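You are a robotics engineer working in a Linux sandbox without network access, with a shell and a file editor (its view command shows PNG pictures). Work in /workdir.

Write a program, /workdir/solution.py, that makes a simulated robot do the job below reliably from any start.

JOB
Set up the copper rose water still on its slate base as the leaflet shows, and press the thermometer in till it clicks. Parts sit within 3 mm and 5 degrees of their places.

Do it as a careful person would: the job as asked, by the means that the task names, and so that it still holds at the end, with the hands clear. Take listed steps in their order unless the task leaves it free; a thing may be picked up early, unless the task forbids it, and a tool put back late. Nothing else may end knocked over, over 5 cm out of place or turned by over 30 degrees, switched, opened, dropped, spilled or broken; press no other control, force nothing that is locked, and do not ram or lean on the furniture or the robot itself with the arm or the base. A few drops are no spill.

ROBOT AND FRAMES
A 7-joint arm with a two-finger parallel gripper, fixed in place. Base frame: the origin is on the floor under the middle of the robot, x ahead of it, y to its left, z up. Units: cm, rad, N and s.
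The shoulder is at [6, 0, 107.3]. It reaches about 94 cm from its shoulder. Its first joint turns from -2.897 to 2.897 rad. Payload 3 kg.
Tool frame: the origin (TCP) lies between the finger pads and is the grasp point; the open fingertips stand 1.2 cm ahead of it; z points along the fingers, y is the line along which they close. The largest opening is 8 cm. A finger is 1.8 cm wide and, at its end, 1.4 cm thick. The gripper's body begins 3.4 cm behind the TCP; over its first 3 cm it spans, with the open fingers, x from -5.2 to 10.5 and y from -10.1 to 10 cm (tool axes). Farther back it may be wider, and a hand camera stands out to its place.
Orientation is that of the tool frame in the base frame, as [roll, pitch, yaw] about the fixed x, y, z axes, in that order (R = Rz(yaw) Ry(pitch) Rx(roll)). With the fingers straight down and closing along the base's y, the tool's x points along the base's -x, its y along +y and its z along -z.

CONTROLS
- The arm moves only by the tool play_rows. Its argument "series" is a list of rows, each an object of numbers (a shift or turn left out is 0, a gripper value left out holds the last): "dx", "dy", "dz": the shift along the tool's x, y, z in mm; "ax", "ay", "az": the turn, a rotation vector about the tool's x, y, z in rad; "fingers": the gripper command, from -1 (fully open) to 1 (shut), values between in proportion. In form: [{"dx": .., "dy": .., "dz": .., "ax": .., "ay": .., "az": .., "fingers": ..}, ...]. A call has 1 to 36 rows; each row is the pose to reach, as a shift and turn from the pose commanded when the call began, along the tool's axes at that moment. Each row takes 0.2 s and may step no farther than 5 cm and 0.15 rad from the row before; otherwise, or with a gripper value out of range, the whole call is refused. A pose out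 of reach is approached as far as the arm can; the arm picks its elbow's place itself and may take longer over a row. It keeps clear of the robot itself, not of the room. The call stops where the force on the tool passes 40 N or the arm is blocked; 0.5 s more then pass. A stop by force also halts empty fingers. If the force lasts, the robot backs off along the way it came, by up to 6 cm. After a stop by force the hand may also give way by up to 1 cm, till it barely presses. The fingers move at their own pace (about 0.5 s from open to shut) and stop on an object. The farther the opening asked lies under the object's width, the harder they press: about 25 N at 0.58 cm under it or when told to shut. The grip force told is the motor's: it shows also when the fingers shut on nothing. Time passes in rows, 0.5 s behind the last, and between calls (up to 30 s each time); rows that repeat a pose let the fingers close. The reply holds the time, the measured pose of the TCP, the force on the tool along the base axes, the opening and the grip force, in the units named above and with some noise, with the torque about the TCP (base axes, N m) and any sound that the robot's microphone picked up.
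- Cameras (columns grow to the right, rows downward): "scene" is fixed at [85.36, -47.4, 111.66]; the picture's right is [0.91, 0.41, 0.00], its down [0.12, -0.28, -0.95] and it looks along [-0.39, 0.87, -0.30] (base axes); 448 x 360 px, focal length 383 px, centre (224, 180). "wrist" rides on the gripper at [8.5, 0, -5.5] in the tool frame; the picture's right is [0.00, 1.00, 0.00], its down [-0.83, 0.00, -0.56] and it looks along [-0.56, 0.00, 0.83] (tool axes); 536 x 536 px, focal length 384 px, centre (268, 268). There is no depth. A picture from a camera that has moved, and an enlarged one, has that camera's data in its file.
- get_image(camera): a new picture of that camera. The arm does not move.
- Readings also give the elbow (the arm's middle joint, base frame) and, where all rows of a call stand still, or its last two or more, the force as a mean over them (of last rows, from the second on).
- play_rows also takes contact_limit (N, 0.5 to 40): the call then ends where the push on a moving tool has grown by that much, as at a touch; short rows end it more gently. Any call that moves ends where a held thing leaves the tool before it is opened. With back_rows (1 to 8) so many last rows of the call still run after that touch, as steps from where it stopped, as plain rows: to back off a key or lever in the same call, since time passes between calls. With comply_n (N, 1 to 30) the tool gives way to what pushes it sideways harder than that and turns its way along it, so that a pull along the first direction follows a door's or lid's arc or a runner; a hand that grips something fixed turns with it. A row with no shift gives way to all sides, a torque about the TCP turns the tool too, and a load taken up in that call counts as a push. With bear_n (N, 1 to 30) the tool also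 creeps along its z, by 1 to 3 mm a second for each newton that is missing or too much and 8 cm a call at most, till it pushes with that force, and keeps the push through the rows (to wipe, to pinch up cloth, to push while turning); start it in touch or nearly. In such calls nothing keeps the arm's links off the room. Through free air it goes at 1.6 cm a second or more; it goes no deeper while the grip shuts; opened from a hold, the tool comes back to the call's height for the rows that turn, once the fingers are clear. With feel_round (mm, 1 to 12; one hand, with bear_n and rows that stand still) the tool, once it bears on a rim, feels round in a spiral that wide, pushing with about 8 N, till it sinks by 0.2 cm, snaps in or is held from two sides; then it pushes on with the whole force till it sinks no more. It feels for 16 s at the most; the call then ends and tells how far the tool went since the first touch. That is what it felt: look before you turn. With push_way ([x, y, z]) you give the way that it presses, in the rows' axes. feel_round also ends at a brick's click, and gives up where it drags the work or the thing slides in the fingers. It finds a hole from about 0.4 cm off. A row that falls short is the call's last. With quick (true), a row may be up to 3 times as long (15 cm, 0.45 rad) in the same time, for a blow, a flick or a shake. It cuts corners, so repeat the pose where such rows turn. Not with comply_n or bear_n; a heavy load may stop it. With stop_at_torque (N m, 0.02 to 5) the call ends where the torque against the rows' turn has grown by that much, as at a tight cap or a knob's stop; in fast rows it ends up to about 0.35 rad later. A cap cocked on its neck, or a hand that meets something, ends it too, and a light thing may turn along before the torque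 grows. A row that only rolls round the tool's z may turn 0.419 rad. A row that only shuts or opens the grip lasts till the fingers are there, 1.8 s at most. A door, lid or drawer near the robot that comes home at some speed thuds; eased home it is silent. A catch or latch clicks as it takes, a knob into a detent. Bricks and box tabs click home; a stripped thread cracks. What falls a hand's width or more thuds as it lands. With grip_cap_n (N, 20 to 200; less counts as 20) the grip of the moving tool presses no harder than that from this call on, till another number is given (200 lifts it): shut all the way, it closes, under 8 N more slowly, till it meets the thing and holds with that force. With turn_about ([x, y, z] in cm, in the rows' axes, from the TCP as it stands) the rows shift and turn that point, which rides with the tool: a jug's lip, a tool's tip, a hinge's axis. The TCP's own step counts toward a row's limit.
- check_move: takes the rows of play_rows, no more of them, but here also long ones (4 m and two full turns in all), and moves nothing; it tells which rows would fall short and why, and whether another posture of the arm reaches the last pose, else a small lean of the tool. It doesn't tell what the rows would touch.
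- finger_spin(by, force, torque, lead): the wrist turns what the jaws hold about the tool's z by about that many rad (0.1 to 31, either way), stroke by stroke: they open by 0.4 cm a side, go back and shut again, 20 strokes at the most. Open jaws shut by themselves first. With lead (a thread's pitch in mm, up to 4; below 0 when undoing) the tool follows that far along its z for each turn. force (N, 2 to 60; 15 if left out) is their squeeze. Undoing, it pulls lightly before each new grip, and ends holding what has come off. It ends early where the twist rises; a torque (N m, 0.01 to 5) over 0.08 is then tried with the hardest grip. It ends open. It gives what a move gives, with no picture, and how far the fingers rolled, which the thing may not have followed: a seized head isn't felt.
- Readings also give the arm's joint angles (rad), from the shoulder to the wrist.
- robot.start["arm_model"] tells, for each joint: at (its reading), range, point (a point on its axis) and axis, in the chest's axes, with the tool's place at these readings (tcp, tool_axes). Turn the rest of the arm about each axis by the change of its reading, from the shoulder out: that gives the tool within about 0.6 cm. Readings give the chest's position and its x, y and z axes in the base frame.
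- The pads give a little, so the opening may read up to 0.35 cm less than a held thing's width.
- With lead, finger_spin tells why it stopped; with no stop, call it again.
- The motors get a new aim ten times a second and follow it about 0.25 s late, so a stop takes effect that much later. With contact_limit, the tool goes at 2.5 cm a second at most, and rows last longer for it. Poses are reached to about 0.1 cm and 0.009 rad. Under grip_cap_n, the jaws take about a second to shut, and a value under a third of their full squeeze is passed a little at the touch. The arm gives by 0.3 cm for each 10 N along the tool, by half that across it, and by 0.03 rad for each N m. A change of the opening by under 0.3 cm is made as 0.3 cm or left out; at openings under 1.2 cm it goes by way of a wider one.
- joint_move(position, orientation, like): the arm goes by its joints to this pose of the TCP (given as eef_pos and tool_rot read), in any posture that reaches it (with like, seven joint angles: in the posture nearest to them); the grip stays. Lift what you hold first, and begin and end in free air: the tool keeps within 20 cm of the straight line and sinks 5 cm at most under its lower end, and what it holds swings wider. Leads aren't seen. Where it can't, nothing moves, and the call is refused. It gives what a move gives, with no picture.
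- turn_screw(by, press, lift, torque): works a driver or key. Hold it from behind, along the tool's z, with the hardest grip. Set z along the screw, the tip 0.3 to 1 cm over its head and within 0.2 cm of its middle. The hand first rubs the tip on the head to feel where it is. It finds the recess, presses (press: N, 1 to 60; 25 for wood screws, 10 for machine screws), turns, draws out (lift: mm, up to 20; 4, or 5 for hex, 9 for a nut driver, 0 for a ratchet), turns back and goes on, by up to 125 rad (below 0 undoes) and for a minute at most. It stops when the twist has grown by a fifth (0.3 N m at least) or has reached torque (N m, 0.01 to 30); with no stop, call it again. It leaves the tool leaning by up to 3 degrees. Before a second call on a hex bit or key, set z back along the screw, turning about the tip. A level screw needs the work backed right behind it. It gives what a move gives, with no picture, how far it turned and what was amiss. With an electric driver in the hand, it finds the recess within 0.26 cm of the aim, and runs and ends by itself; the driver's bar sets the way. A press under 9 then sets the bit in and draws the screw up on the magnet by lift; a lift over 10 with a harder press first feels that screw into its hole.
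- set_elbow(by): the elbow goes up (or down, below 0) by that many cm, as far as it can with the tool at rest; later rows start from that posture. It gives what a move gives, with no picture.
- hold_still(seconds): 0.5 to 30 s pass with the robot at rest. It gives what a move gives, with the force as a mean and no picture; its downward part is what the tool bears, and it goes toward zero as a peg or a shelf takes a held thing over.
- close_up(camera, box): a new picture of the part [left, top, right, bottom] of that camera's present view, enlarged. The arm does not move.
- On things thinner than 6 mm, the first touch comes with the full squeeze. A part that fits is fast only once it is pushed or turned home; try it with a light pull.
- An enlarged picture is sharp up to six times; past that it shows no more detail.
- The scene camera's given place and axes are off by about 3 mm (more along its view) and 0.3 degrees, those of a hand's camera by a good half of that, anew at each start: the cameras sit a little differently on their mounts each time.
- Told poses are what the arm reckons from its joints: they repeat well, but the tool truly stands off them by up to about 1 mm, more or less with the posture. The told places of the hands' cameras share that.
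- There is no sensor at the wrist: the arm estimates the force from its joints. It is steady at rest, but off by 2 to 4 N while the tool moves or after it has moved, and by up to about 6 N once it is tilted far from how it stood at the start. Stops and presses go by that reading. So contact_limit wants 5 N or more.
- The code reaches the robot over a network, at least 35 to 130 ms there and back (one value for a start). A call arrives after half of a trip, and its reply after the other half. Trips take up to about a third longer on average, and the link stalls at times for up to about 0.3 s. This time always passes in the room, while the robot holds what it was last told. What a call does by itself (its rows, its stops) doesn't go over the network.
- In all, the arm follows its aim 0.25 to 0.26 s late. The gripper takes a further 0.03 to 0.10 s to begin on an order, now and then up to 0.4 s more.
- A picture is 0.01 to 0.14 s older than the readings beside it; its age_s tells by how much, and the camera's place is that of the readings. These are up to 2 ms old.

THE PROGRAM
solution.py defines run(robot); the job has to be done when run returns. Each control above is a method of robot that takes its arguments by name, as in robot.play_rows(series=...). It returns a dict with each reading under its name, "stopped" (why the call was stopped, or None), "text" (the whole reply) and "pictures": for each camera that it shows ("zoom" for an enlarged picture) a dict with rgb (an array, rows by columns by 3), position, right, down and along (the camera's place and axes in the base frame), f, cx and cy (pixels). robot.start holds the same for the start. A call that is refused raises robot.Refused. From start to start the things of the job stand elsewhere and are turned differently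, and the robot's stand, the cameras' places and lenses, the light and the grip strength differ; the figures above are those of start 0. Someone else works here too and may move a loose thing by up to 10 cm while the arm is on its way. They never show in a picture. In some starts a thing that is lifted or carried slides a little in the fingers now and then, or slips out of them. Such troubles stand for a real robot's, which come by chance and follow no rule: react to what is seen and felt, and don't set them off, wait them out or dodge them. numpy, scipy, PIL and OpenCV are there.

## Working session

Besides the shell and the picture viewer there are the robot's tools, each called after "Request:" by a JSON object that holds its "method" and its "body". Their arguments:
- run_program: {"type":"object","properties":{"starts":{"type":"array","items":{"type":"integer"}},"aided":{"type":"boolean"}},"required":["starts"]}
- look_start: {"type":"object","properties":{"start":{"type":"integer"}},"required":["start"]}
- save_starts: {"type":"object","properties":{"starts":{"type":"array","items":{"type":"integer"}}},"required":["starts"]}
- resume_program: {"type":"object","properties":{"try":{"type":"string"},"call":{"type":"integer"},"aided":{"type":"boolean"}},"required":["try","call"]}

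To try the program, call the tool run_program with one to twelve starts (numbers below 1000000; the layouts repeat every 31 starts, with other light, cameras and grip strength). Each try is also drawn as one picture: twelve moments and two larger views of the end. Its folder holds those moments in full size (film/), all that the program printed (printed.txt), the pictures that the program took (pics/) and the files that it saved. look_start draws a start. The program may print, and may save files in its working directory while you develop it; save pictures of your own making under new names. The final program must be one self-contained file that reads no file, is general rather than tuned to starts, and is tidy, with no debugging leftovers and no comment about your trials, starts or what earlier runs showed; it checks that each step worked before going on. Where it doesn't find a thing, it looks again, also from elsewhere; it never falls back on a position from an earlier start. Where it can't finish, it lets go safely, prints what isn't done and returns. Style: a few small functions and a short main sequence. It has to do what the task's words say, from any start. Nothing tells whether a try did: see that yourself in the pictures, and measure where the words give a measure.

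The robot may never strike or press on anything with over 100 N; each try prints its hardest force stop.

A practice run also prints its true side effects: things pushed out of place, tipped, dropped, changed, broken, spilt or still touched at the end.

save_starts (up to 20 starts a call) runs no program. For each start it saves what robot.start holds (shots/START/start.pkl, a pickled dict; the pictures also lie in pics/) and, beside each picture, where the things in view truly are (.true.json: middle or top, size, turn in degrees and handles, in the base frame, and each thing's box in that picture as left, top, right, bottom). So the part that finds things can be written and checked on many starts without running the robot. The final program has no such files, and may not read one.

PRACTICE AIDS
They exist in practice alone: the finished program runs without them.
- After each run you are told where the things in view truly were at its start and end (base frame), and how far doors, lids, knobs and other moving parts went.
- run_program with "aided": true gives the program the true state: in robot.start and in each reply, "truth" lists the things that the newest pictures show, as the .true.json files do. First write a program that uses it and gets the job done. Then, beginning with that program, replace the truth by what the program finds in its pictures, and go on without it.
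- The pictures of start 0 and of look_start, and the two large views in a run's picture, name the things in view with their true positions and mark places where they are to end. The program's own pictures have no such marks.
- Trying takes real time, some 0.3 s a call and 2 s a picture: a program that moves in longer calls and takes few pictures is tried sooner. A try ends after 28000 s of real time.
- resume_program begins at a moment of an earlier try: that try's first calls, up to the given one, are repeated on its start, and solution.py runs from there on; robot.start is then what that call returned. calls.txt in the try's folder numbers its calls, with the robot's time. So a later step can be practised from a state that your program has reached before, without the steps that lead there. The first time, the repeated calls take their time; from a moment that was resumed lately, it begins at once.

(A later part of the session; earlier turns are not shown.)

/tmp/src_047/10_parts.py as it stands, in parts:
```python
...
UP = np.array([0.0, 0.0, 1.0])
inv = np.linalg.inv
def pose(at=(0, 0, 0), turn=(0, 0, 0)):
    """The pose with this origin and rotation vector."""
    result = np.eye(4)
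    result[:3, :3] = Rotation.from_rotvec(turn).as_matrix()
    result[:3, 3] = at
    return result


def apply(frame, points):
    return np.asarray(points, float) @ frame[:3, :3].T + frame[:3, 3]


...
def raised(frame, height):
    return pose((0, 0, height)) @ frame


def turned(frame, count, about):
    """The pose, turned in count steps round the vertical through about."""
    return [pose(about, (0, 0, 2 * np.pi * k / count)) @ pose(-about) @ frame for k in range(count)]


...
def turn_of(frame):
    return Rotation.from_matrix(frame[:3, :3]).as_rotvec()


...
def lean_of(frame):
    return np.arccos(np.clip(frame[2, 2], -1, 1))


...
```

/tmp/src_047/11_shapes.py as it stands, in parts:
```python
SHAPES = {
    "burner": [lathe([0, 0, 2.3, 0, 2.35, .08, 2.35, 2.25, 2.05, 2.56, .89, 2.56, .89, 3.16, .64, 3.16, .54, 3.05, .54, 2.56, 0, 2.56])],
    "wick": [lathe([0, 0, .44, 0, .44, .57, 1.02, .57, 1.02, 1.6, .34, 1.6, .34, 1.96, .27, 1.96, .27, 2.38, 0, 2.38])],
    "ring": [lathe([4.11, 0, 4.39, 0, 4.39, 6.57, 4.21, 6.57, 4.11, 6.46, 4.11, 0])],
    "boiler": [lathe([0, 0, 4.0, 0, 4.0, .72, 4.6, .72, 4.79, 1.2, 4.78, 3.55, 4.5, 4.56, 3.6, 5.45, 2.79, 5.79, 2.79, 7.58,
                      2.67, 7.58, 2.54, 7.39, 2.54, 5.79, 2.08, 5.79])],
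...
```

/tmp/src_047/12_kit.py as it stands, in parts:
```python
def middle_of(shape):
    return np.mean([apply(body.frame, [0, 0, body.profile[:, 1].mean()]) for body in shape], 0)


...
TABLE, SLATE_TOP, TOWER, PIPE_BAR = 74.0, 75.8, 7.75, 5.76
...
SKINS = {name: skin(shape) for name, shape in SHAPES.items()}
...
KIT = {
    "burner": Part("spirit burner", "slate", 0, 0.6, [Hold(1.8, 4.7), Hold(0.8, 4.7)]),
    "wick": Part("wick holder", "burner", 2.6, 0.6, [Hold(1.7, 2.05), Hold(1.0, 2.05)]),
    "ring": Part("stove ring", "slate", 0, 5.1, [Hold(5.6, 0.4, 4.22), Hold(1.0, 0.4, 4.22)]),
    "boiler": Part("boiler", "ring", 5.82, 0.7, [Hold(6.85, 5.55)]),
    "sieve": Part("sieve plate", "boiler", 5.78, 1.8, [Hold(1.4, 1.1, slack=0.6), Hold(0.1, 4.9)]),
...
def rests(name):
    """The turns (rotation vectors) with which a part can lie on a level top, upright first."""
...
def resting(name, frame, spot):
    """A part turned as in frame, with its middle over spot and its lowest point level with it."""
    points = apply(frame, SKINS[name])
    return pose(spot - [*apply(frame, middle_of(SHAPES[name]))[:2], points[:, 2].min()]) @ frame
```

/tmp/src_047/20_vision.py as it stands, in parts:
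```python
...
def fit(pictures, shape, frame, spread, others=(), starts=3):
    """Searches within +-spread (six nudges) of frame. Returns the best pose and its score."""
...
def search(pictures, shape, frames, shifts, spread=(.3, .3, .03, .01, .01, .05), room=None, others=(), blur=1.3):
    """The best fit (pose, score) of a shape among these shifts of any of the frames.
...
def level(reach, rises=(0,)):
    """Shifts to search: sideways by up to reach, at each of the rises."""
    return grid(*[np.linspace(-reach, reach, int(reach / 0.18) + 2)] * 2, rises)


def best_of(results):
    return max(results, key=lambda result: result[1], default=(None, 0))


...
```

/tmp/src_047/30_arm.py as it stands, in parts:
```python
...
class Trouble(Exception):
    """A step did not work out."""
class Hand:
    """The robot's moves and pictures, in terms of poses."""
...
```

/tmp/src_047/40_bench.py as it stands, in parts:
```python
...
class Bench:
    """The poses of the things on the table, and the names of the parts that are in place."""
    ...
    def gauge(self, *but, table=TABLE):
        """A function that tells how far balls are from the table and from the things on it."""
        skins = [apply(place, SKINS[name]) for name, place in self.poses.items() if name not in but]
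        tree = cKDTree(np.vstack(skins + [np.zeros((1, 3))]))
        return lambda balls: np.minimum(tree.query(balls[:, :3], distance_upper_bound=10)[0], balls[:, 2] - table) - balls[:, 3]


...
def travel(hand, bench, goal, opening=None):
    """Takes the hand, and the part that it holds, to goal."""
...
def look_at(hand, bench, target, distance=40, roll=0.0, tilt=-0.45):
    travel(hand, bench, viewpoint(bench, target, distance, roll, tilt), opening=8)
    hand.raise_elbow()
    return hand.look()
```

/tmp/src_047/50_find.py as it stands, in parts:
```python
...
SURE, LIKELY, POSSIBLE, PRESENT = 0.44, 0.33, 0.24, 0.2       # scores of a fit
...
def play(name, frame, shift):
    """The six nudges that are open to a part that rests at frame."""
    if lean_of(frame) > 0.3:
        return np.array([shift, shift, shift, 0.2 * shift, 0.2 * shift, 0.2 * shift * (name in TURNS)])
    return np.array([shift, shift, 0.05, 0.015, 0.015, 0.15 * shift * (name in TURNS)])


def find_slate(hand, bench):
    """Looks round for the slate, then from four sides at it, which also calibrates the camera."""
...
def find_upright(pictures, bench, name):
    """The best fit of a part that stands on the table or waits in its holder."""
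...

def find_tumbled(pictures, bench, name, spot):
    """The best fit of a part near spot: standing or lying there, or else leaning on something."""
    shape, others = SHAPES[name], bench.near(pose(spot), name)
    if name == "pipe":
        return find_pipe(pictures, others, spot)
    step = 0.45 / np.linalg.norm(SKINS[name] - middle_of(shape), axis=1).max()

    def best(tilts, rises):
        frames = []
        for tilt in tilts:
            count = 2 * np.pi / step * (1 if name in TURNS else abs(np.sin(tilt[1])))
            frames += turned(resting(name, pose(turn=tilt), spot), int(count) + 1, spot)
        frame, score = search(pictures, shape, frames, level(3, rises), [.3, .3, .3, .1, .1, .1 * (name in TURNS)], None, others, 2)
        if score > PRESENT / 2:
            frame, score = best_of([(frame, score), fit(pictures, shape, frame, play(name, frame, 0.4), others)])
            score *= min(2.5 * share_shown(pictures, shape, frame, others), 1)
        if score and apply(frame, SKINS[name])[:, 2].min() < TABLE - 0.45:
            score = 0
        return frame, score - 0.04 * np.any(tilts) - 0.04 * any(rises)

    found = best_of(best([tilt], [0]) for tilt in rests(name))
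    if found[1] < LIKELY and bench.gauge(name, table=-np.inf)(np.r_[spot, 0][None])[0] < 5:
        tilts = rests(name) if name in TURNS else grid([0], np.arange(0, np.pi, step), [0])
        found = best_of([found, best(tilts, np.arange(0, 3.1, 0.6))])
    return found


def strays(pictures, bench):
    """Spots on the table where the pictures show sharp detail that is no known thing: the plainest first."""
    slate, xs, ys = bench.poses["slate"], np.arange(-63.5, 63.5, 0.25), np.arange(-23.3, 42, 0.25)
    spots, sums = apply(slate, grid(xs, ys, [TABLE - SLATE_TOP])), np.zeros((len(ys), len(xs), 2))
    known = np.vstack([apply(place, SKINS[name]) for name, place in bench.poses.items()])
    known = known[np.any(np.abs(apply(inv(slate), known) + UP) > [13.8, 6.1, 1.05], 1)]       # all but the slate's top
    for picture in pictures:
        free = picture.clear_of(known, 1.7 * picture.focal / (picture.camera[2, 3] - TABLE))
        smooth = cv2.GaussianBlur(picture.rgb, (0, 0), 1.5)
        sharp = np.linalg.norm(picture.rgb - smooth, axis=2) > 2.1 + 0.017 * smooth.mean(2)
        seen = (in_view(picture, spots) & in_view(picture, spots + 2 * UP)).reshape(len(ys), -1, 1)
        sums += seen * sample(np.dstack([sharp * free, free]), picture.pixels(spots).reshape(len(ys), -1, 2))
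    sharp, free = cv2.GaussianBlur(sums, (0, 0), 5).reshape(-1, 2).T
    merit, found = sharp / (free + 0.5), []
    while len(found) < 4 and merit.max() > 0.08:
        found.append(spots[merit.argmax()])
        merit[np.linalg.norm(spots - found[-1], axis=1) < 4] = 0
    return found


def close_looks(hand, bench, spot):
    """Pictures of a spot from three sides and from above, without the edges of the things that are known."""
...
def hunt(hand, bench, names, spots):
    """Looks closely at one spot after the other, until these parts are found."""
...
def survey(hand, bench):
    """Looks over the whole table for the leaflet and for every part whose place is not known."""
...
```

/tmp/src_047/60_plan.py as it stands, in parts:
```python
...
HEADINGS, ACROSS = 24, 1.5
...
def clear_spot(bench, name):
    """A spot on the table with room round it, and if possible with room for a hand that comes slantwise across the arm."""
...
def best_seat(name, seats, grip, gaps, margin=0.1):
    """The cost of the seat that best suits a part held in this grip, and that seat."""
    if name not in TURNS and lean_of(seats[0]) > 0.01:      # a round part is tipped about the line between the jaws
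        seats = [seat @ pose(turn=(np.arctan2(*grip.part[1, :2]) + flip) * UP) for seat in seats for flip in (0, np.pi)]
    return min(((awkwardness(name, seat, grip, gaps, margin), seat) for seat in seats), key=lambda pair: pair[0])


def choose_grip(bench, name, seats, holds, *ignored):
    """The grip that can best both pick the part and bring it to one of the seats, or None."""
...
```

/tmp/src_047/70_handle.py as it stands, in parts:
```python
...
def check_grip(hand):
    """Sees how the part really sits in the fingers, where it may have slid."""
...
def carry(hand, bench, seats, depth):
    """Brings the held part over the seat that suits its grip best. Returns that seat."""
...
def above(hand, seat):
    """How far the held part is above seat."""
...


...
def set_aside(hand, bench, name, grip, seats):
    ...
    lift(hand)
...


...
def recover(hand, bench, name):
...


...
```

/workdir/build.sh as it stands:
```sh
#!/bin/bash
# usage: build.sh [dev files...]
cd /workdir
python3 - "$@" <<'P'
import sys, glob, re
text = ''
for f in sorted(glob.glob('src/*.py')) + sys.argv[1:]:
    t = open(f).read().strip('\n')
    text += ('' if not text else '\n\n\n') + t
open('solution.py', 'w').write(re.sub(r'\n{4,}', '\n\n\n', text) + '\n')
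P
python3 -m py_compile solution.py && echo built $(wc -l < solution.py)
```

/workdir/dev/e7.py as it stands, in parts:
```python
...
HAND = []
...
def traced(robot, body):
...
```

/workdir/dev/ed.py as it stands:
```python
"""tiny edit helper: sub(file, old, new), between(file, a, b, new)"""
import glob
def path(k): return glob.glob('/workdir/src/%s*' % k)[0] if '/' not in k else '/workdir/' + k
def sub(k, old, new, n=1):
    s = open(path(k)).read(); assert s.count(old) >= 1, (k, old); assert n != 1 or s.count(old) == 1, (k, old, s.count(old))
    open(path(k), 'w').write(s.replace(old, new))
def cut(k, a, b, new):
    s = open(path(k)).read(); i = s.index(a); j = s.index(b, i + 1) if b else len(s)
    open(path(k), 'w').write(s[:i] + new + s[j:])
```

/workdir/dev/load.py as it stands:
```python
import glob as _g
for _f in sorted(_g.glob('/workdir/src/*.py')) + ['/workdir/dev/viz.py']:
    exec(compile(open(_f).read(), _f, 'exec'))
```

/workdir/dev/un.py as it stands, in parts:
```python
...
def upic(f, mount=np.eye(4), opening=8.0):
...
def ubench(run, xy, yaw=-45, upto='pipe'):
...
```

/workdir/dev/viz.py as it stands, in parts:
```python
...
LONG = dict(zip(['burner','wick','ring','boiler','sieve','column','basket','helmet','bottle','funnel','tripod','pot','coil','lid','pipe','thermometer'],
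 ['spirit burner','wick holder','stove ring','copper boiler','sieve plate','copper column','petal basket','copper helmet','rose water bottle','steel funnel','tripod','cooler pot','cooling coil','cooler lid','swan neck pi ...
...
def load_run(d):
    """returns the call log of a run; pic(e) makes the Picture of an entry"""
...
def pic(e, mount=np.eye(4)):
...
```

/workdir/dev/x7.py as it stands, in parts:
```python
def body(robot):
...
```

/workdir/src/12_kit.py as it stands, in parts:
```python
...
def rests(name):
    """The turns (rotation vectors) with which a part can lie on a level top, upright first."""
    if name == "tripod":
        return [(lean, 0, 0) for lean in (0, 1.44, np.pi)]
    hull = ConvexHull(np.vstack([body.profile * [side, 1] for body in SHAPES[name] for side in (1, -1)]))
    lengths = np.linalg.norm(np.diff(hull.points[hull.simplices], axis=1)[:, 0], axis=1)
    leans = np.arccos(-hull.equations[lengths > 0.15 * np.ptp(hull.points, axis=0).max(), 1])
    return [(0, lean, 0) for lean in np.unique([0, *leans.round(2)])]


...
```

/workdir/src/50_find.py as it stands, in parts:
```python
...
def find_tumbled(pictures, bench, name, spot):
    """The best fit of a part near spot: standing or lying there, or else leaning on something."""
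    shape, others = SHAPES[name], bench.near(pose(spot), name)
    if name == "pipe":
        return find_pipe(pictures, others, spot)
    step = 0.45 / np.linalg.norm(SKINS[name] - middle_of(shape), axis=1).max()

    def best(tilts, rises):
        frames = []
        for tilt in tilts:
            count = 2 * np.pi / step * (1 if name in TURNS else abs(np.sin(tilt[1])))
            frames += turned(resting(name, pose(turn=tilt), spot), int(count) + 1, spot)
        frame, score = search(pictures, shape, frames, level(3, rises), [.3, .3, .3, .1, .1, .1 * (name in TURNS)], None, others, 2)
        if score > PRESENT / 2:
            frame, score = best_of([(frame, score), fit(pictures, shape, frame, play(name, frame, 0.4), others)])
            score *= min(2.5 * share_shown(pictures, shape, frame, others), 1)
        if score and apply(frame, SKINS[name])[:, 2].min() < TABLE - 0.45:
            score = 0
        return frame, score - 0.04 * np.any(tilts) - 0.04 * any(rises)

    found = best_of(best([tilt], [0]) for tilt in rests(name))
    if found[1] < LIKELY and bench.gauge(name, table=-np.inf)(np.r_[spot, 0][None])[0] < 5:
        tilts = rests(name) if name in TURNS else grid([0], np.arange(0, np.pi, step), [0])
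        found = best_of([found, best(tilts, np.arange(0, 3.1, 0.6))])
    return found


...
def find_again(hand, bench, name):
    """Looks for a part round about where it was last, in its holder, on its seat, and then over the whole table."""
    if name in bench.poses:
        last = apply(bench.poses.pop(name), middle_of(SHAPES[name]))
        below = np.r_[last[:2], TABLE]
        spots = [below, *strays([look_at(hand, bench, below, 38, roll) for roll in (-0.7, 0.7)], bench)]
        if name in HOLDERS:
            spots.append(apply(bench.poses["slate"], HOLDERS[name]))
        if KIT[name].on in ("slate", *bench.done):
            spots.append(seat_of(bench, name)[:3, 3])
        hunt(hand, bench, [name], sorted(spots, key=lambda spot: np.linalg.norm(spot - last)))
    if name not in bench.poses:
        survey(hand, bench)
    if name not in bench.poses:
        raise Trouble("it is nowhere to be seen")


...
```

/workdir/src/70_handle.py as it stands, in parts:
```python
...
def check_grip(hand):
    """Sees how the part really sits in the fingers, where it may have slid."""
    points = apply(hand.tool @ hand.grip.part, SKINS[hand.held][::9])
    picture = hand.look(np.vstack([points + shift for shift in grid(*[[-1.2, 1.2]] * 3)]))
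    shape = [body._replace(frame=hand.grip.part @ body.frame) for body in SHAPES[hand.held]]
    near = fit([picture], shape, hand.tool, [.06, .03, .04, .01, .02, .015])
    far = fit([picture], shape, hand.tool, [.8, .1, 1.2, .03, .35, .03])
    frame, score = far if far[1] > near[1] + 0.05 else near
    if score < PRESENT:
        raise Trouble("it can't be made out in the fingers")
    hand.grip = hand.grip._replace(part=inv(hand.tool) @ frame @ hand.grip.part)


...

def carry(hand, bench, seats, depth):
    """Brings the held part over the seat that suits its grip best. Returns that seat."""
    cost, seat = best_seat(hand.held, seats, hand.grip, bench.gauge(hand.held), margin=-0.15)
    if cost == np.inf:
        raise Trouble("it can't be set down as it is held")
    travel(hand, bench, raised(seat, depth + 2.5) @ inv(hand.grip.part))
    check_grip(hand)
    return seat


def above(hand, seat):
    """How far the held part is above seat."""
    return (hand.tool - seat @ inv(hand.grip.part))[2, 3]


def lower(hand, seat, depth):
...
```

View /workdir/pics/m.png

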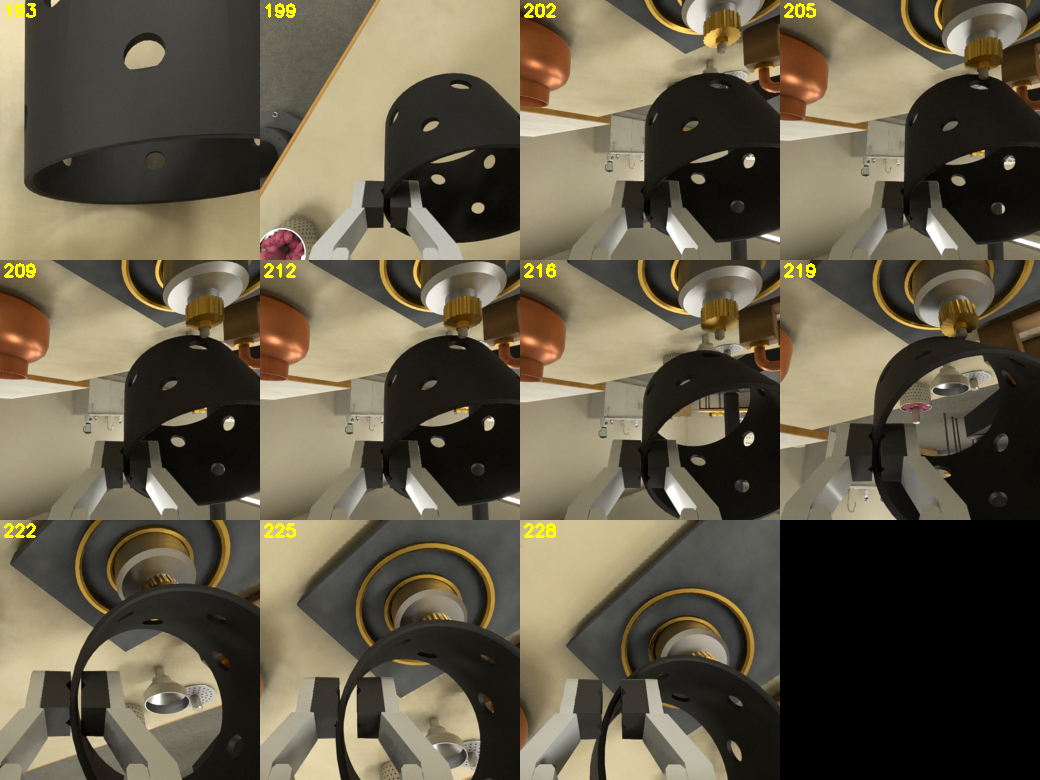

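```bash
cd /workdir && cat > /tmp/r1.py <<'E'
exec(open('/workdir/dev/un.py').read())
P, b, mount = ubench('047_start237', (47.9, 39.5), upto='ring')
for n, p in dict(boiler=(33.1, 63.2), sieve=(23.2, 35.5), column=(23.0, 77.6), basket=(18.5, 43.3), helmet=(38.4, 81.8), funnel=(28.5, 40.8)).items(): b.poses[n] = pose((*p, TABLE))
ov = [upic(P[c], mount) for c in (77, 80)]
print('strays', [s.round(1).tolist() for s in strays(ov, b)])
print('upright in overview', [(F[:3, 3].round(2), round(s, 2)) for F, s in [find_upright(ov, b, 'ring')]])
spots = [np.array([13.5, 66.6, 74])] + strays(ov, b)
for c in (82, 90, 98, 106, 114):
    pics = [upic(P[k], mount) for k in range(c, c + 8, 2)]
    cam = pics[1].camera; d = cam[:3, :3] @ [0, -0.12, 1]; at = cam[:3, 3] + d * (76 - cam[2, 3]) / d[2]; at[2] = 74
    F, s = find_tumbled(pics, b, 'ring', at)
    out = []
    for tilt in ((0, 0, 0), (0, np.pi, 0)):
        G, t = search(pics, SHAPES['ring'], [resting('ring', pose(turn=tilt), np.array([11, 59.5, 74]))], level(3), [.3, .3, .3, .1, .1, 0], None, [], 2)
        G, t2 = fit(pics, SHAPES['ring'], G, play('ring', G, 0.4)); out.append((apply(G, middle_of(SHAPES['ring'])).round(2), round(t, 2), round(t2, 2)))
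    print(c, at.round(1), None if F is None else (apply(F, middle_of(SHAPES['ring'])).round(1), round(np.degrees(lean_of(F)))), round(s, 2), out)
print(rests('ring'))
E
python3 /tmp/r1.py
```

```text
strays [[10.0, 64.2, 74.0], [12.4, 55.4, 74.0], [15.6, 59.2, 74.0], [6.8, 61.7, 74.0]]
upright in overview [(array([11.27, 59.96, 74.  ]), np.float32(0.6))]
82 [13.2 66.7 74. ] (array([10.1, 67.2, 78.4]), 90) -0.02 [(array([11.29, 59.95, 77.28]), np.float32(0.6), np.float32(0.62)), (array([11.29, 59.95, 77.22]), np.float32(0.62), np.float32(0.63))]
90 [10.3 64.4 74. ] (array([11.8, 61. , 77.2]), 1) 0.16 [(array([11.32, 59.94, 77.26]), np.float32(0.6), np.float32(0.63)), (array([11.32, 59.94, 77.2 ]), np.float32(0.55), np.float32(0.62))]
98 [15.6 59.5 74. ] (array([12.1, 60. , 77.2]), 0) 0.21 [(array([11.31, 59.95, 77.28]), np.float32(0.63), np.float32(0.64)), (array([11.31, 59.95, 77.21]), np.float32(0.55), np.float32(0.62))]
106 [ 6.8 62.1 74. ] (array([10.5, 59.7, 77.6]), 175) 0.18 [(array([11.29, 59.94, 77.28]), np.float32(0.6), np.float32(0.63)), (array([11.29, 59.94, 77.21]), np.float32(0.59), np.float32(0.62))]
114 [12.2 55.4 74. ] (array([11.7, 58.6, 78.4]), 95) 0.17 [(array([11.32, 59.94, 77.28]), np.float32(0.64), np.float32(0.66)), (array([11.32, 59.95, 77.2 ]), np.float32(0.57), np.float32(0.63))]
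[(0, np.float64(0.0), 0), (0, np.float64(1.57), 0), (0, np.float64(3.14), 0)]
```

```bash
cd /workdir && grep -n "def mkpic" -A8 dev/load.py; cat > /tmp/r2.py <<'E'
exec(open('/workdir/dev/un.py').read())
import time
P, b, mount = ubench('047_start237', (47.9, 39.5), upto='ring')
pics = [upic(P[k], mount) for k in range(154, 162, 2)]
F, s = find_tumbled(pics, b, 'ring', np.array([12.6, 59.5, 74])); print(apply(F, middle_of(SHAPES['ring'])).round(2), F[:3, 2].round(2), s)
p = upic(P[170], mount, 0.36); T0 = raised(p.tool, -8)
if np.linalg.norm(apply(F, (0, 0, 6.57)) - T0[:3, 3]) > np.linalg.norm(F[:3, 3] - T0[:3, 3]): F = F @ pose((0, 0, 6.57), (np.pi, 0, 0))
part = inv(T0) @ F; print('part in tool', part[:3, 3].round(2), part[:3, 2].round(2))
shape = [body._replace(frame=part @ body.frame) for body in SHAPES['ring']]
for c in (170, 173, 176, 179, 186):
    p = upic(P[c], mount, 0.36)
    for nm, sp in (('near', [.06, .03, .04, .01, .02, .015]), ('far', [.8, .1, 1.2, .03, .35, .03]), ('wide', [.8, .1, 1.2, .03, 1.0, .03])):
        G, s = fit([p], shape, p.tool, sp); d = inv(p.tool) @ G
        print(c, nm, '%.2f' % s, d[:3, 3].round(2), turn_of(d).round(2), 'lean %.0f' % np.degrees(lean_of(G @ part)))
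    t = time.time()
    R = [fit([p], shape, p.tool @ pose((0, 0, .3), (0, a, 0)) @ pose((0, 0, -.3)), [.8, .1, 1.2, .03, .35, .03]) for a in (-1.2, -0.6, 0.6, 1.2)]
    print('   ', [('%.2f' % s, (inv(p.tool) @ G)[:3, 3].round(2).tolist(), turn_of(inv(p.tool) @ G).round(2)[1], round(np.degrees(lean_of(G @ part)))) for G, s in R], '%.1fs' % (time.time() - t))
E
python3 /tmp/r2.py
```

```text
[12.47 60.36 78.26] [ 0.96 -0.27 -0.  ] 0.6959110116958618
part in tool [4.26 4.17 4.68] [-0.76  0.   -0.64]
170 near 0.15 [ 0.   -0.01 -0.02] [-0.01 -0.    0.02] lean 90
170 far 0.31 [-0.33 -0.09 -0.48] [-0.03 -0.35  0.  ] lean 70
170 wide 0.37 [ 0.17 -0.02  0.05] [ 0.   -0.64  0.01] lean 54
    [('0.35', [1.22, -0.01, -0.19], np.float64(-0.85), 42), ('0.71', [0.91, 0.04, 0.21], np.float64(-0.8), 45), ('0.27', [-1.22, -0.04, -0.09], np.float64(0.8), 136), ('0.22', [-1.34, -0.11, -0.3], np.float64(0.86), 139)] 0.5s
173 near 0.25 [ 0.03 -0.01 -0.  ] [-0.01  0.01  0.01] lean 2
173 far 0.31 [-0.24 -0.08 -0.59] [-0.01 -0.33  0.03] lean 18
173 wide 0.66 [0.74 0.   0.21] [ 0.   -0.8  -0.01] lean 45
    [('0.31', [1.05, 0.03, -0.15], np.float64(-0.85), 48), ('0.67', [0.79, 0.01, 0.21], np.float64(-0.8), 45), ('0.30', [-1.05, 0.01, -0.42], np.float64(0.78), 46), ('0.23', [-1.52, -0.05, 0.12], np.float64(0.88), 51)] 0.5s
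176 near 0.24 [-0.02 -0.   -0.02] [-0.01 -0.01  0.01] lean 2
176 far 0.34 [-0.29 -0.06 -0.83] [-0.03 -0.37 -0.02] lean 19
176 wide 0.43 [0.61 0.04 0.04] [ 0.02 -0.76  0.02] lean 41
    [('0.41', [0.69, 0.03, 0.4], np.float64(-0.84), 46), ('0.66', [0.81, 0.03, 0.21], np.float64(-0.82), 45), ('0.24', [-1.1, -0.04, -0.51], np.float64(0.72), 43), ('0.25', [-1.52, -0.03, 0.04], np.float64(0.88), 53)] 0.5s
179 near 0.21 [0.01 0.03 0.  ] [ 0.01 -0.02  0.01] lean 1
179 far 0.34 [-0.72 -0.04 -0.6 ] [ 0.   -0.35  0.03] lean 19
179 wide 0.35 [0.31 0.02 0.11] [ 0.01 -0.73 -0.  ] lean 40
    [('0.64', [0.69, 0.01, 0.22], np.float64(-0.84), 47), ('0.65', [0.9, 0.04, 0.23], np.float64(-0.83), 47), ('0.26', [-1.04, -0.01, -0.83], np.float64(0.71), 42), ('0.17', [-1.1, -0.08, 0.6], np.float64(1.22), 71)] 0.5s
186 near 0.12 [0.03 0.04 0.03] [-0.01 -0.02 -0.  ] lean 2
186 far 0.36 [-0.77 -0.04 -0.16] [-0.02  0.11  0.03] lean 9
186 wide 0.23 [-0.21 -0.05  0.64] [-0.01 -0.93 -0.02] lean 51
    [('0.66', [0.67, -0.02, 0.29], np.float64(-1.08), 59), ('0.26', [0.15, 0.01, -0.06], np.float64(-0.95), 51), ('0.33', [-0.86, -0.05, 0.5], np.float64(0.31), 21), ('0.19', [-1.47, -0.08, 0.44], np.float64(1.15), 69)] 0.5s
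```

```bash
cd /workdir && python3 - <<'E'
exec(open('dev/ed.py').read())
sub('12', '''        return [(lean, 0, 0) for lean in (0, 1.44, np.pi)]
''', '''        return [(lean, 0, 0) for lean in (0, 1.44, np.pi)]
    if name == "ring":      # it looks the same either way up
        return [(0, lean, 0) for lean in (0, np.pi / 2)]
''')
sub('50', '''    step = 0.45 / np.linalg.norm(SKINS[name] - middle_of(shape), axis=1).max()

    def best(tilts, rises):
        frames = []''', '''    size = np.linalg.norm(SKINS[name] - middle_of(shape), axis=1).max()
    step = 0.45 / size

    def best(tilts, shifts):
        frames = []''')
sub('50', 'search(pictures, shape, frames, level(3, rises), [.3,', 'search(pictures, shape, frames, shifts, [.3,')
sub('50', '- 0.04 * any(rises)', '- 0.04 * shifts[:, 2].any()')
sub('50', 'best([tilt], [0]) for tilt', 'best([tilt], level(np.clip(size, 3, 5))) for tilt')
sub('50', 'best(tilts, np.arange(0, 3.1, 0.6))', 'best(tilts, level(3, np.arange(0, 3.1, 0.6)))')
sub('50', '''        spots = [below, *strays([look_at(hand, bench, below, 38, roll) for roll in (-0.7, 0.7)], bench)]
''', '''        pictures = [look_at(hand, bench, below, 38, roll) for roll in (-0.7, 0.7)]
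        spots = [below, *strays(pictures, bench)]
''')
sub('50', '''        hunt(hand, bench, [name], sorted(spots, key=lambda spot: np.linalg.norm(spot - last)))
''', '''        spots.sort(key=lambda spot: np.linalg.norm(spot - last))
        upright, score = find_upright(pictures, bench, name)
        hunt(hand, bench, [name], [upright[:3, 3], *spots] if score > LIKELY else spots)
''')
sub('70', '''    """Sees how the part really sits in the fingers, where it may have slid."""''', '''    """Sees how the part really sits in the fingers, where it may have slid or swung."""''')
cut('70', '    near = fit([picture], shape, hand.tool', '    if score < PRESENT:\n        raise Trouble("it can\'t be made', '''    frame, score = fit([picture], shape, hand.tool, [.06, .03, .04, .01, .02, .015])
    for swings, lead in (([0], 0.05), ([-1.2, -0.6, 0.6, 1.2], 0.15)):
        starts = [hand.tool @ pose(0.7 * UP, (0, swing, 0)) @ pose(-0.7 * UP) for swing in swings]
        moved = best_of(fit([picture], shape, start, [.8, .1, 1.2, .03, .35, .03]) for start in starts)
        if moved[1] > score + lead:
            frame, score = moved
''')
cut('70', 'def carry(', 'def above(', '''def carry(hand, bench, seats, depth):
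    """Brings the held part over the seat that suits its grip best, anew if it swings on the way. Returns that seat."""
    for _ in range(3):
        grip = hand.grip
        cost, seat = best_seat(hand.held, seats, grip, bench.gauge(hand.held), margin=-0.15)
        if cost == np.inf:
            break
        travel(hand, bench, raised(seat, depth + 2.5) @ inv(grip.part))
        check_grip(hand)
        if lean_of(inv(grip.part) @ hand.grip.part) < 0.2:
            return seat
    raise Trouble("it can't be set down as it is held")


''')
E
./build.sh; cat dev/load.py; cat dev/f4.py; ls runs/*/log.pkl | wc -l
```

```text
built 1370
import glob as _g
for _f in sorted(_g.glob('/workdir/src/*.py')) + ['/workdir/dev/viz.py']:
    exec(compile(open(_f).read(), _f, 'exec'))
"""f4.py run[:n,n] ... : repeats the hunts of a run offline"""
exec(open('/workdir/dev/load.py').read())
import sys
def centre(name, F):
    P = SKINS[name]; return apply(F, (P.min(0) + P.max(0)) / 2 * [0, 0, 1])
ims=[]
def crop(p,im,c):
    u=(p.pixels(c)*3).astype(int).clip(0,1600); return np.pad(im,((300,300),(300,300),(0,0)))[u[1]:u[1]+600,u[0]:u[0]+600]
for a in sys.argv[1:]:
    r,_,ns=a.partition(':'); ns=[int(n) for n in ns.split(',') if n]
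    L=load_run('runs/%s_start%s'%tuple(r.split('_')))
    for e in L:
        if 'hunts' in e and (not ns or e['n'] in ns):
            h=e['hunts'][0]; name=h['name']; b=Bench(); b.poses=dict(h['poses'])
            P=[pic(x,h['mount']) for x in L[:e['n']] if x['name']=='get_image'][-3:] if 0 else [pic(x,h['mount']) for x in [x for x in L[:e['n']] if x['name']=='get_image'][-3:]]
            it=iter(P); look_at=lambda *a: next(it); t=time.time()
            P=close_looks(None,b,h['spot']); F,s=find_tumbled(P,b,name,h['spot'])
            x=[x for q in L[:e['n']] if q['truth'] for x in q['truth'] if x['name']==LONG[name]][-1]
            print(r,e['n'],name,h['spot'].round(1),'old %.2f new %.2f'%(h['score'],s),'' if F is None else '%s t%d/%.0f'%((centre(name,F)-x['centre']).round(2),x['tilt'],np.degrees(lean_of(F))),'%.0fs'%(time.time()-t),flush=True)
            if F is not None: ims+=[crop(p,draw(p,[(SHAPES[name],F,(0,255,255),b.near(F,name))],up=3),centre(name,F)) for p in P]
montage(ims[:12],3)
88
```

```bash
cd /workdir && grep -n "def load_run" -A8 dev/viz.py | head -30; grep -n "def pic" -A6 dev/viz.py | head -12; cat > dev/g1.py <<'E'
"""g1.py k n: in-hand fits of the logged runs: where would a swung pose win?"""
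exec(open('/workdir/dev/load.py').read())
import sys
runs = [d[:-8] for d in sorted(glob.glob('runs/0[23]*/log.pkl') + glob.glob('runs/046*/log.pkl'))][int(sys.argv[1])::int(sys.argv[2])]
leads = {}; t0 = time.time()
for r in runs:
    if time.time() - t0 > 520: break
    try: L = load_run(r)
    except Exception as x: continue
    for k, e in enumerate([e for e in L if e['tag'].startswith('grip ') and 'guess' in e]):
        if k % 2: continue
        name = e['tag'][5:]
        try: p = pic(e, e['mount'])
        except Exception as x: continue
        part = inv(p.tool) @ e['guess']; shape = [b._replace(frame=part @ b.frame) for b in SHAPES[name]]
        s = fit([p], shape, p.tool, [.06, .03, .04, .01, .02, .015])[1]; f = fit([p], shape, p.tool, [.8, .1, 1.2, .03, .35, .03])[1]
        s = f if f > s + .05 else s
        G, w = best_of(fit([p], shape, p.tool @ pose(0.7 * UP, (0, a, 0)) @ pose(-0.7 * UP), [.8, .1, 1.2, .03, .35, .03]) for a in (-1.2, -0.6, 0.6, 1.2))
        leads.setdefault(name, []).append(w - s)
        if w > s + 0.03 or (s < PRESENT < w):
            x = [x for x in e['truth'] or [] if x['name'] == LONG[name]]
            print(r[5:], e['n'], name, '%.2f -> %.2f' % (s, w), 'lean %.0f' % np.degrees(lean_of(G @ part)), 'true', x[0]['tilt'] if x else None, flush=True)
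print({n: (len(v), round(float(max(v)), 2)) for n, v in leads.items()})
E
(OMP_NUM_THREADS=1 python3 dev/g1.py 0 2 > /tmp/a0.txt 2>&1 &); OMP_NUM_THREADS=1 timeout 570 python3 dev/g1.py 1 2 > /tmp/a1.txt 2>&1; sleep 5; cat /tmp/a0.txt /tmp/a1.txt | cut -c1-400
```

```text
25:def load_run(d):
26-    """returns the call log of a run; pic(e) makes the Picture of an entry"""
27-    L = pickle.load(open(d + '/log.pkl', 'rb'))
28-    files = sorted((f for f in glob.glob(d + '/pics/*.png') if int(f.split('/')[-1].split('_')[0]) > 0), key=lambda f: int(f.split('/')[-1].split('_')[0]))
29-    P = [e for e in L if 'pic' in e]
30-    for e, f in zip(P, files[len(files) - len(P):]): e['file'] = f
31-    return L
32-def pic(e, mount=np.eye(4)):
33-    f = e['file']
32:def pic(e, mount=np.eye(4)):
33-    f = e['file']
34-    d = dict(e['pic'], rgb=cv2.imread(f)[:, :, ::-1].copy()); st = e['state']
35-    p = Picture(d, pose(st['eef_pos'], Rotation.from_euler('xyz', st['tool_rot']).as_rotvec()), st['grip_width'], mount); p.raw = d['rgb']
36-    return p
37-def truth_of(e): 
38-    t = {x['name']: x for x in e['truth']}
{'burner': (10, -0.23), 'wick': (8, -0.11), 'ring': (7, -0.26), 'boiler': (7, -0.33), 'sieve': (8, -0.32), 'column': (7, -0.38), 'basket': (7, -0.32), 'helmet': (7, -0.44), 'bottle': (20, -0.12), 'funnel': (6, -0.37), 'tripod': (6, -0.43), 'pot': (6, -0.28), 'coil': (5, -0.27), 'lid': (5, -0.37), 'pipe': (15, -0.02), 'thermometer': (7, -0.38)}
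{'burner': (9, -0.28), 'wick': (9, -0.13), 'ring': (8, -0.31), 'boiler': (8, -0.34), 'sieve': (9, -0.23), 'column': (8, -0.37), 'basket': (8, -0.28), 'helmet': (18, -0.18), 'bottle': (35, -0.17), 'funnel': (5, -0.33), 'tripod': (4, -0.55), 'pot': (4, -0.28), 'coil': (4, -0.32), 'lid': (4, -0.35), 'pipe': (5, -0.33), 'thermometer': (6, -0.25)}
```

```bash
cd /workdir && python3 /tmp/r1.py | cut -c1-90; cat > dev/g2.py <<'E'
"""g2.py k n: logged hunts, old search reach against the new"""
exec(open('/workdir/dev/load.py').read())
import sys
new = find_tumbled; src = open('/tmp/src_047/50_find.py').read(); exec(src[src.index('def find_tumbled'):src.index('def strays')]); old = find_tumbled
t0 = time.time(); i = 0; same = 0
for r in [d[:-8] for d in sorted(glob.glob('runs/0[234]*/log.pkl'))][::-1]:
    try: L = load_run(r)
    except Exception: continue
    seen = 0
    for e in L:
        if 'hunts' not in e or time.time() - t0 > 480: continue
        h = e['hunts'][0]; name = h['name']; E = [x for x in L[:e['n']] if x['name'] == 'get_image'][-4:]
        if name in ('pipe', 'wick', 'thermometer', 'burner', 'sieve', 'funnel') or E[-1]['n'] - E[0]['n'] > 10 or not all('file' in x for x in E) or seen > 3: continue
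        seen += 1; i += 1
        if i % int(sys.argv[2]) != int(sys.argv[1]): continue
        b = Bench(); b.poses = dict(h['poses']); it = iter([pic(x, h['mount']) for x in E]); look_at = lambda *a: next(it)
        P = close_looks(None, b, h['spot']); b.gauge = lambda *a, **k: (lambda balls: [9])
        t = time.time(); F0, s0 = old(P, b, name, h['spot']); t1 = time.time(); F, s = new(P, b, name, h['spot'])
        x = [x for q in L[:e['n']] if q['truth'] for x in q['truth'] if x['name'] == LONG[name]]
        if abs(s - s0) < 0.03: same += 1; continue
        c = apply(F, middle_of(SHAPES[name]))
        print(r[5:], e['n'], name, '%.2f -> %.2f' % (s0, s), 'off %.1f t%d/%.0f' % (np.hypot(*(c - x[-1]['centre'])[:2]), x[-1]['tilt'], np.degrees(lean_of(F))) if x else '', '%.0f/%.0fs' % (t1 - t, time.time() - t1), flush=True)
print('same', same)
E
(OMP_NUM_THREADS=1 python3 dev/g2.py 0 2 > /tmp/a0.txt 2>&1 &); OMP_NUM_THREADS=1 timeout 540 python3 dev/g2.py 1 2 > /tmp/a1.txt 2>&1; sleep 10; cat /tmp/a0.txt /tmp/a1.txt | cut -c1-200
```

```text
strays [[10.0, 64.2, 74.0], [12.4, 55.4, 74.0], [15.6, 59.2, 74.0], [6.8, 61.7, 74.0]]
upright in overview [(array([11.27, 59.96, 74.  ]), np.float32(0.6))]
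82 [13.2 66.7 74. ] (array([11.5, 61.3, 77.2]), 0) 0.15 [(array([11.29, 59.95, 77.28]), np
90 [10.3 64.4 74. ] (array([11.3, 59.9, 77.3]), 0) 0.63 [(array([11.32, 59.94, 77.26]), np
98 [15.6 59.5 74. ] (array([11.3, 59.9, 77.3]), 0) 0.64 [(array([11.31, 59.95, 77.28]), np
106 [ 6.8 62.1 74. ] (array([11.3, 59.9, 77.3]), 0) 0.63 [(array([11.29, 59.94, 77.28]), n
114 [12.2 55.4 74. ] (array([11.3, 59.9, 77.3]), 0) 0.66 [(array([11.32, 59.94, 77.28]), n
[(0, 0, 0), (0, 1.5707963267948966, 0)]
046_start226 172 bottle -0.01 -> 0.14 off 3.9 t90/119 4/5s
023_start25 253 helmet 0.18 -> 0.65 off 0.1 t0/0 3/3s
023_start19 237 tripod 0.34 -> 0.65 off 0.5 t0/0 11/14s
023_start12 188 helmet 0.12 -> 0.21 off 2.1 t0/3 2/3s
022_start9 68 tripod -0.04 -> 0.33 off 2.1 t87/87 10/15s
022_start7 103 tripod 0.21 -> 0.66 off 0.3 t0/0 12/15s
022_start4 99 tripod 0.12 -> 0.20 off 4.3 t0/180 10/15s
022_start23 82 bottle 0.34 -> 0.53 off 0.4 t90/90 4/5s
022_start16 67 tripod -0.13 -> 0.61 off 2.0 t83/83 10/15s
022_start0 62 tripod 0.22 -> 0.68 off 0.5 t0/0 11/15s
021_start7 223 helmet 0.04 -> 0.08 off 17.3 t0/59 2/3s
021_start7 274 bottle 0.13 -> 0.38 off 0.5 t90/89 4/5s
021_start6 236 tripod 0.02 -> 0.14 off 5.9 t85/78 11/15s
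same 20
023_start3 79 ring 0.01 -> 0.23 off 0.7 t0/1 1/2s
023_start19 231 tripod 0.14 -> 0.65 off 0.5 t0/0 10/14s
023_start17 146 column 0.01 -> 0.04 off 7.7 t90/0 3/4s
023_start12 195 helmet 0.19 -> 0.64 off 0.1 t0/0 2/2s
022_start9 62 tripod -0.04 -> 0.04 off 9.1 t87/0 10/13s
022_start9 74 tripod 0.31 -> 0.27 off 2.1 t87/86 11/15s
022_start7 110 tripod 0.14 -> 0.67 off 0.3 t0/0 11/15s
022_start23 76 bottle 0.32 -> 0.52 off 0.4 t90/90 5/5s
022_start16 61 tripod -0.10 -> -0.03 off 3.9 t83/83 10/13s
022_start16 73 tripod -0.09 -> 0.41 off 2.0 t83/82 10/14s
022_start0 56 tripod 0.13 -> 0.65 off 0.5 t0/0 10/16s
022_start0 68 tripod 0.25 -> 0.68 off 0.5 t0/0 12/15s
same 25
```

```bash
cd /workdir; cat > dev/x8.py <<'E'
def body(robot):
    hand, bench = Hand(robot), Bench(); HAND[:] = [hand]
    find_slate(hand, bench); survey(hand, bench); res = []; rng = np.random.default_rng(1)
    def until(n):
        step = fit_part
        for _ in range(8):
            try: step(hand, bench, n); step = fit_part
            except Trouble as t: res.append('T(%s)' % t); step = recover
            if n in bench.done: return res.append(n + ' ok;') or True
    until('burner'); until('wick'); n = 'ring'
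    bench.poses[n] = pose((2.2, 6.6, 0)) @ bench.poses[n]; until(n)
    for k in range(2):
        bench.done.remove(n)
        try:
            spot = clear_spot(bench, n); allseats = turned(resting(n, pose(turn=(0, np.pi / 2, 0)), spot), HEADINGS, spot)
            for i in rng.permutation(HEADINGS):
                if grip := choose_grip(bench, n, [allseats[i]], KIT[n].holds[:1]): break
            set_aside(hand, bench, n, grip, [allseats[i]]); res.append('| laid %.0f:' % np.degrees(lean_of(bench.poses[n])))
        except Trouble as t: res.append('| T(%s)' % t); recover(hand, bench, n)
        if not until(n): break
    print(*res)
def run(robot): traced(robot, body)
E
./build.sh dev/log.py dev/e7.py dev/x8.py
```

```text
built 1497
```

Request:
{"method": "run_program", "body": {"starts": [237,233], "aided": true}}

```text
start 237: the program ran to its end; ended at 507 s after 210 calls; force stops 0; side effects: none; picture: runs/048_start237/film.png
truly, at the start (base frame, cm): spirit burner middle [28.3, 53.9, 75.6], turned -175.0 degrees; wick holder middle [33.1, 31.0, 77.7], turned -45.0 degrees; stove ring middle [13.5, 66.6, 77.3], turned 61.0 degrees; copper boiler middle [33.1, 63.2, 77.8], turned -42.0 degrees; sieve plate middle [23.2, 35.5, 74.9], turned 129.0 degrees; copper column middle [23.0, 77.6, 77.1], turned 63.0 degrees; petal basket middle [18.5, 43.3, 76.8], turned 81.0 degrees; copper helmet middle [38.4, 81.8, 77.1], turned -152.0 degrees; rose water bottle middle [71.4, 12.3, 77.4], turned -139.0 degrees; steel funnel middle [28.5, 40.8, 76.0], turned -27.0 degrees; tripod middle [59.3, 2.6, 80.2], turned -47.0 degrees; cooler pot middle [59.4, 19.7, 77.9], turned -36.0 degrees; cooling coil middle [51.1, 12.8, 79.7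], turned 76.0 degrees; cooler lid middle [76.1, 20.6, 75.1], turned 160.0 degrees; swan neck pipe middle [40.5, 32.0, 78.5], turned -45.0 degrees; dial thermometer middle [77.9, 8.3, 75.3], turned -21.0 degrees
truly, at the end (base frame, cm): spirit burner middle [42.6, 44.8, 77.4], turned -161.0 degrees; wick holder middle [42.5, 44.8, 79.7], turned -31.0 degrees; stove ring middle [42.5, 44.8, 79.1], turned -109.0 degrees; copper boiler middle [33.1, 63.2, 77.8], turned -42.0 degrees; sieve plate middle [23.2, 35.5, 74.9], turned 129.0 degrees; copper column middle [23.0, 77.6, 77.1], turned 63.0 degrees; petal basket middle [18.5, 43.3, 76.8], turned 81.0 degrees; copper helmet middle [38.4, 81.8, 77.1], turned -152.0 degrees; rose water bottle middle [71.4, 12.3, 77.4], turned -139.0 degrees; steel funnel middle [28.5, 40.8, 76.0], turned -27.0 degrees; tripod middle [59.3, 2.6, 80.2], turned -47.0 degrees; cooler pot middle [59.4, 19.7, 77.9], turned -36.0 degrees; cooling coil middle [51.1, 12.8, 79.7], turned 76.0 degrees; cooler lid middle [76.1, 20.6, 75.1], turned 160.0 degrees; swan neck pipe middle [40.5, 32.0, 78.5], turned -45.0 degrees; dial thermometer middle [77.9, 8.3, 75.3], turned -21.0 degrees
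burner ok; wick ok; ring ok; | T(it can't be set down as it is held) ring ok; | laid 90: ring ok;
calls 210 time 647

start 233: the program ran to its end; ended at 531 s after 225 calls; force stops 0; side effects: none; picture: runs/048_start233/film.png
truly, at the start (base frame, cm): spirit burner middle [32.1, 27.4, 75.6], turned 105.0 degrees; wick holder middle [35.3, -6.5, 77.7], turned -90.0 degrees; stove ring middle [48.0, 17.1, 77.3], turned 169.0 degrees; copper boiler middle [60.6, 14.2, 77.8], turned -89.0 degrees; sieve plate middle [29.9, 0.7, 74.9], turned 112.0 degrees; copper column middle [67.0, 29.1, 77.1], turned -160.0 degrees; petal basket middle [33.8, 16.1, 76.8], turned -177.0 degrees; copper helmet middle [43.0, 29.1, 77.1], turned -30.0 degrees; rose water bottle middle [63.6, -27.3, 77.4], turned -7.0 degrees; steel funnel middle [37.4, 2.6, 76.0], turned 94.0 degrees; tripod middle [77.6, -40.9, 80.2], turned -136.0 degrees; cooler pot middle [46.5, -33.0, 77.9], turned -84.0 degrees; cooling coil middle [41.7, -42.6, 79.7], turned -31.0 degrees; cooler lid middle [29.7, -41.7, 75.1], turned 45.0 degrees; swan neck pipe middle [41.3, -11.0, 78.5], turned -90.0 degrees; dial thermometer middle [40.1, -24.8, 75.3], turned 10.0 degrees
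truly, at the end (base frame, cm): spirit burner middle [51.7, -3.5, 77.4], turned 16.0 degrees; wick holder middle [51.7, -3.5, 79.7], turned 62.0 degrees; stove ring middle [51.7, -3.6, 79.1], turned 137.0 degrees; copper boiler middle [60.6, 14.2, 77.8], turned -89.0 degrees; sieve plate middle [29.9, 0.7, 74.9], turned 112.0 degrees; copper column middle [67.0, 29.1, 77.1], turned -160.0 degrees; petal basket middle [33.8, 16.1, 76.8], turned -177.0 degrees; copper helmet middle [43.0, 29.1, 77.1], turned -30.0 degrees; rose water bottle middle [63.6, -27.3, 77.4], turned -7.0 degrees; steel funnel middle [37.4, 2.6, 76.0], turned 94.0 degrees; cooler pot middle [46.5, -33.0, 77.9], turned -84.0 degrees; cooling coil middle [41.7, -42.6, 79.7], turned -31.0 degrees; cooler lid middle [29.7, -41.7, 75.1], turned 45.0 degrees; swan neck pipe middle [41.3, -11.0, 78.5], turned -90.0 degrees; dial thermometer middle [40.1, -24.8, 75.3], turned 10.0 degrees; slate base middle [51.8, -11.0, 75.5], turned -90.0 degrees
burner ok; wick ok; ring ok; | T(it can't be set down as it is held) ring ok; | laid 90: ring ok;
calls 225 time 543
```

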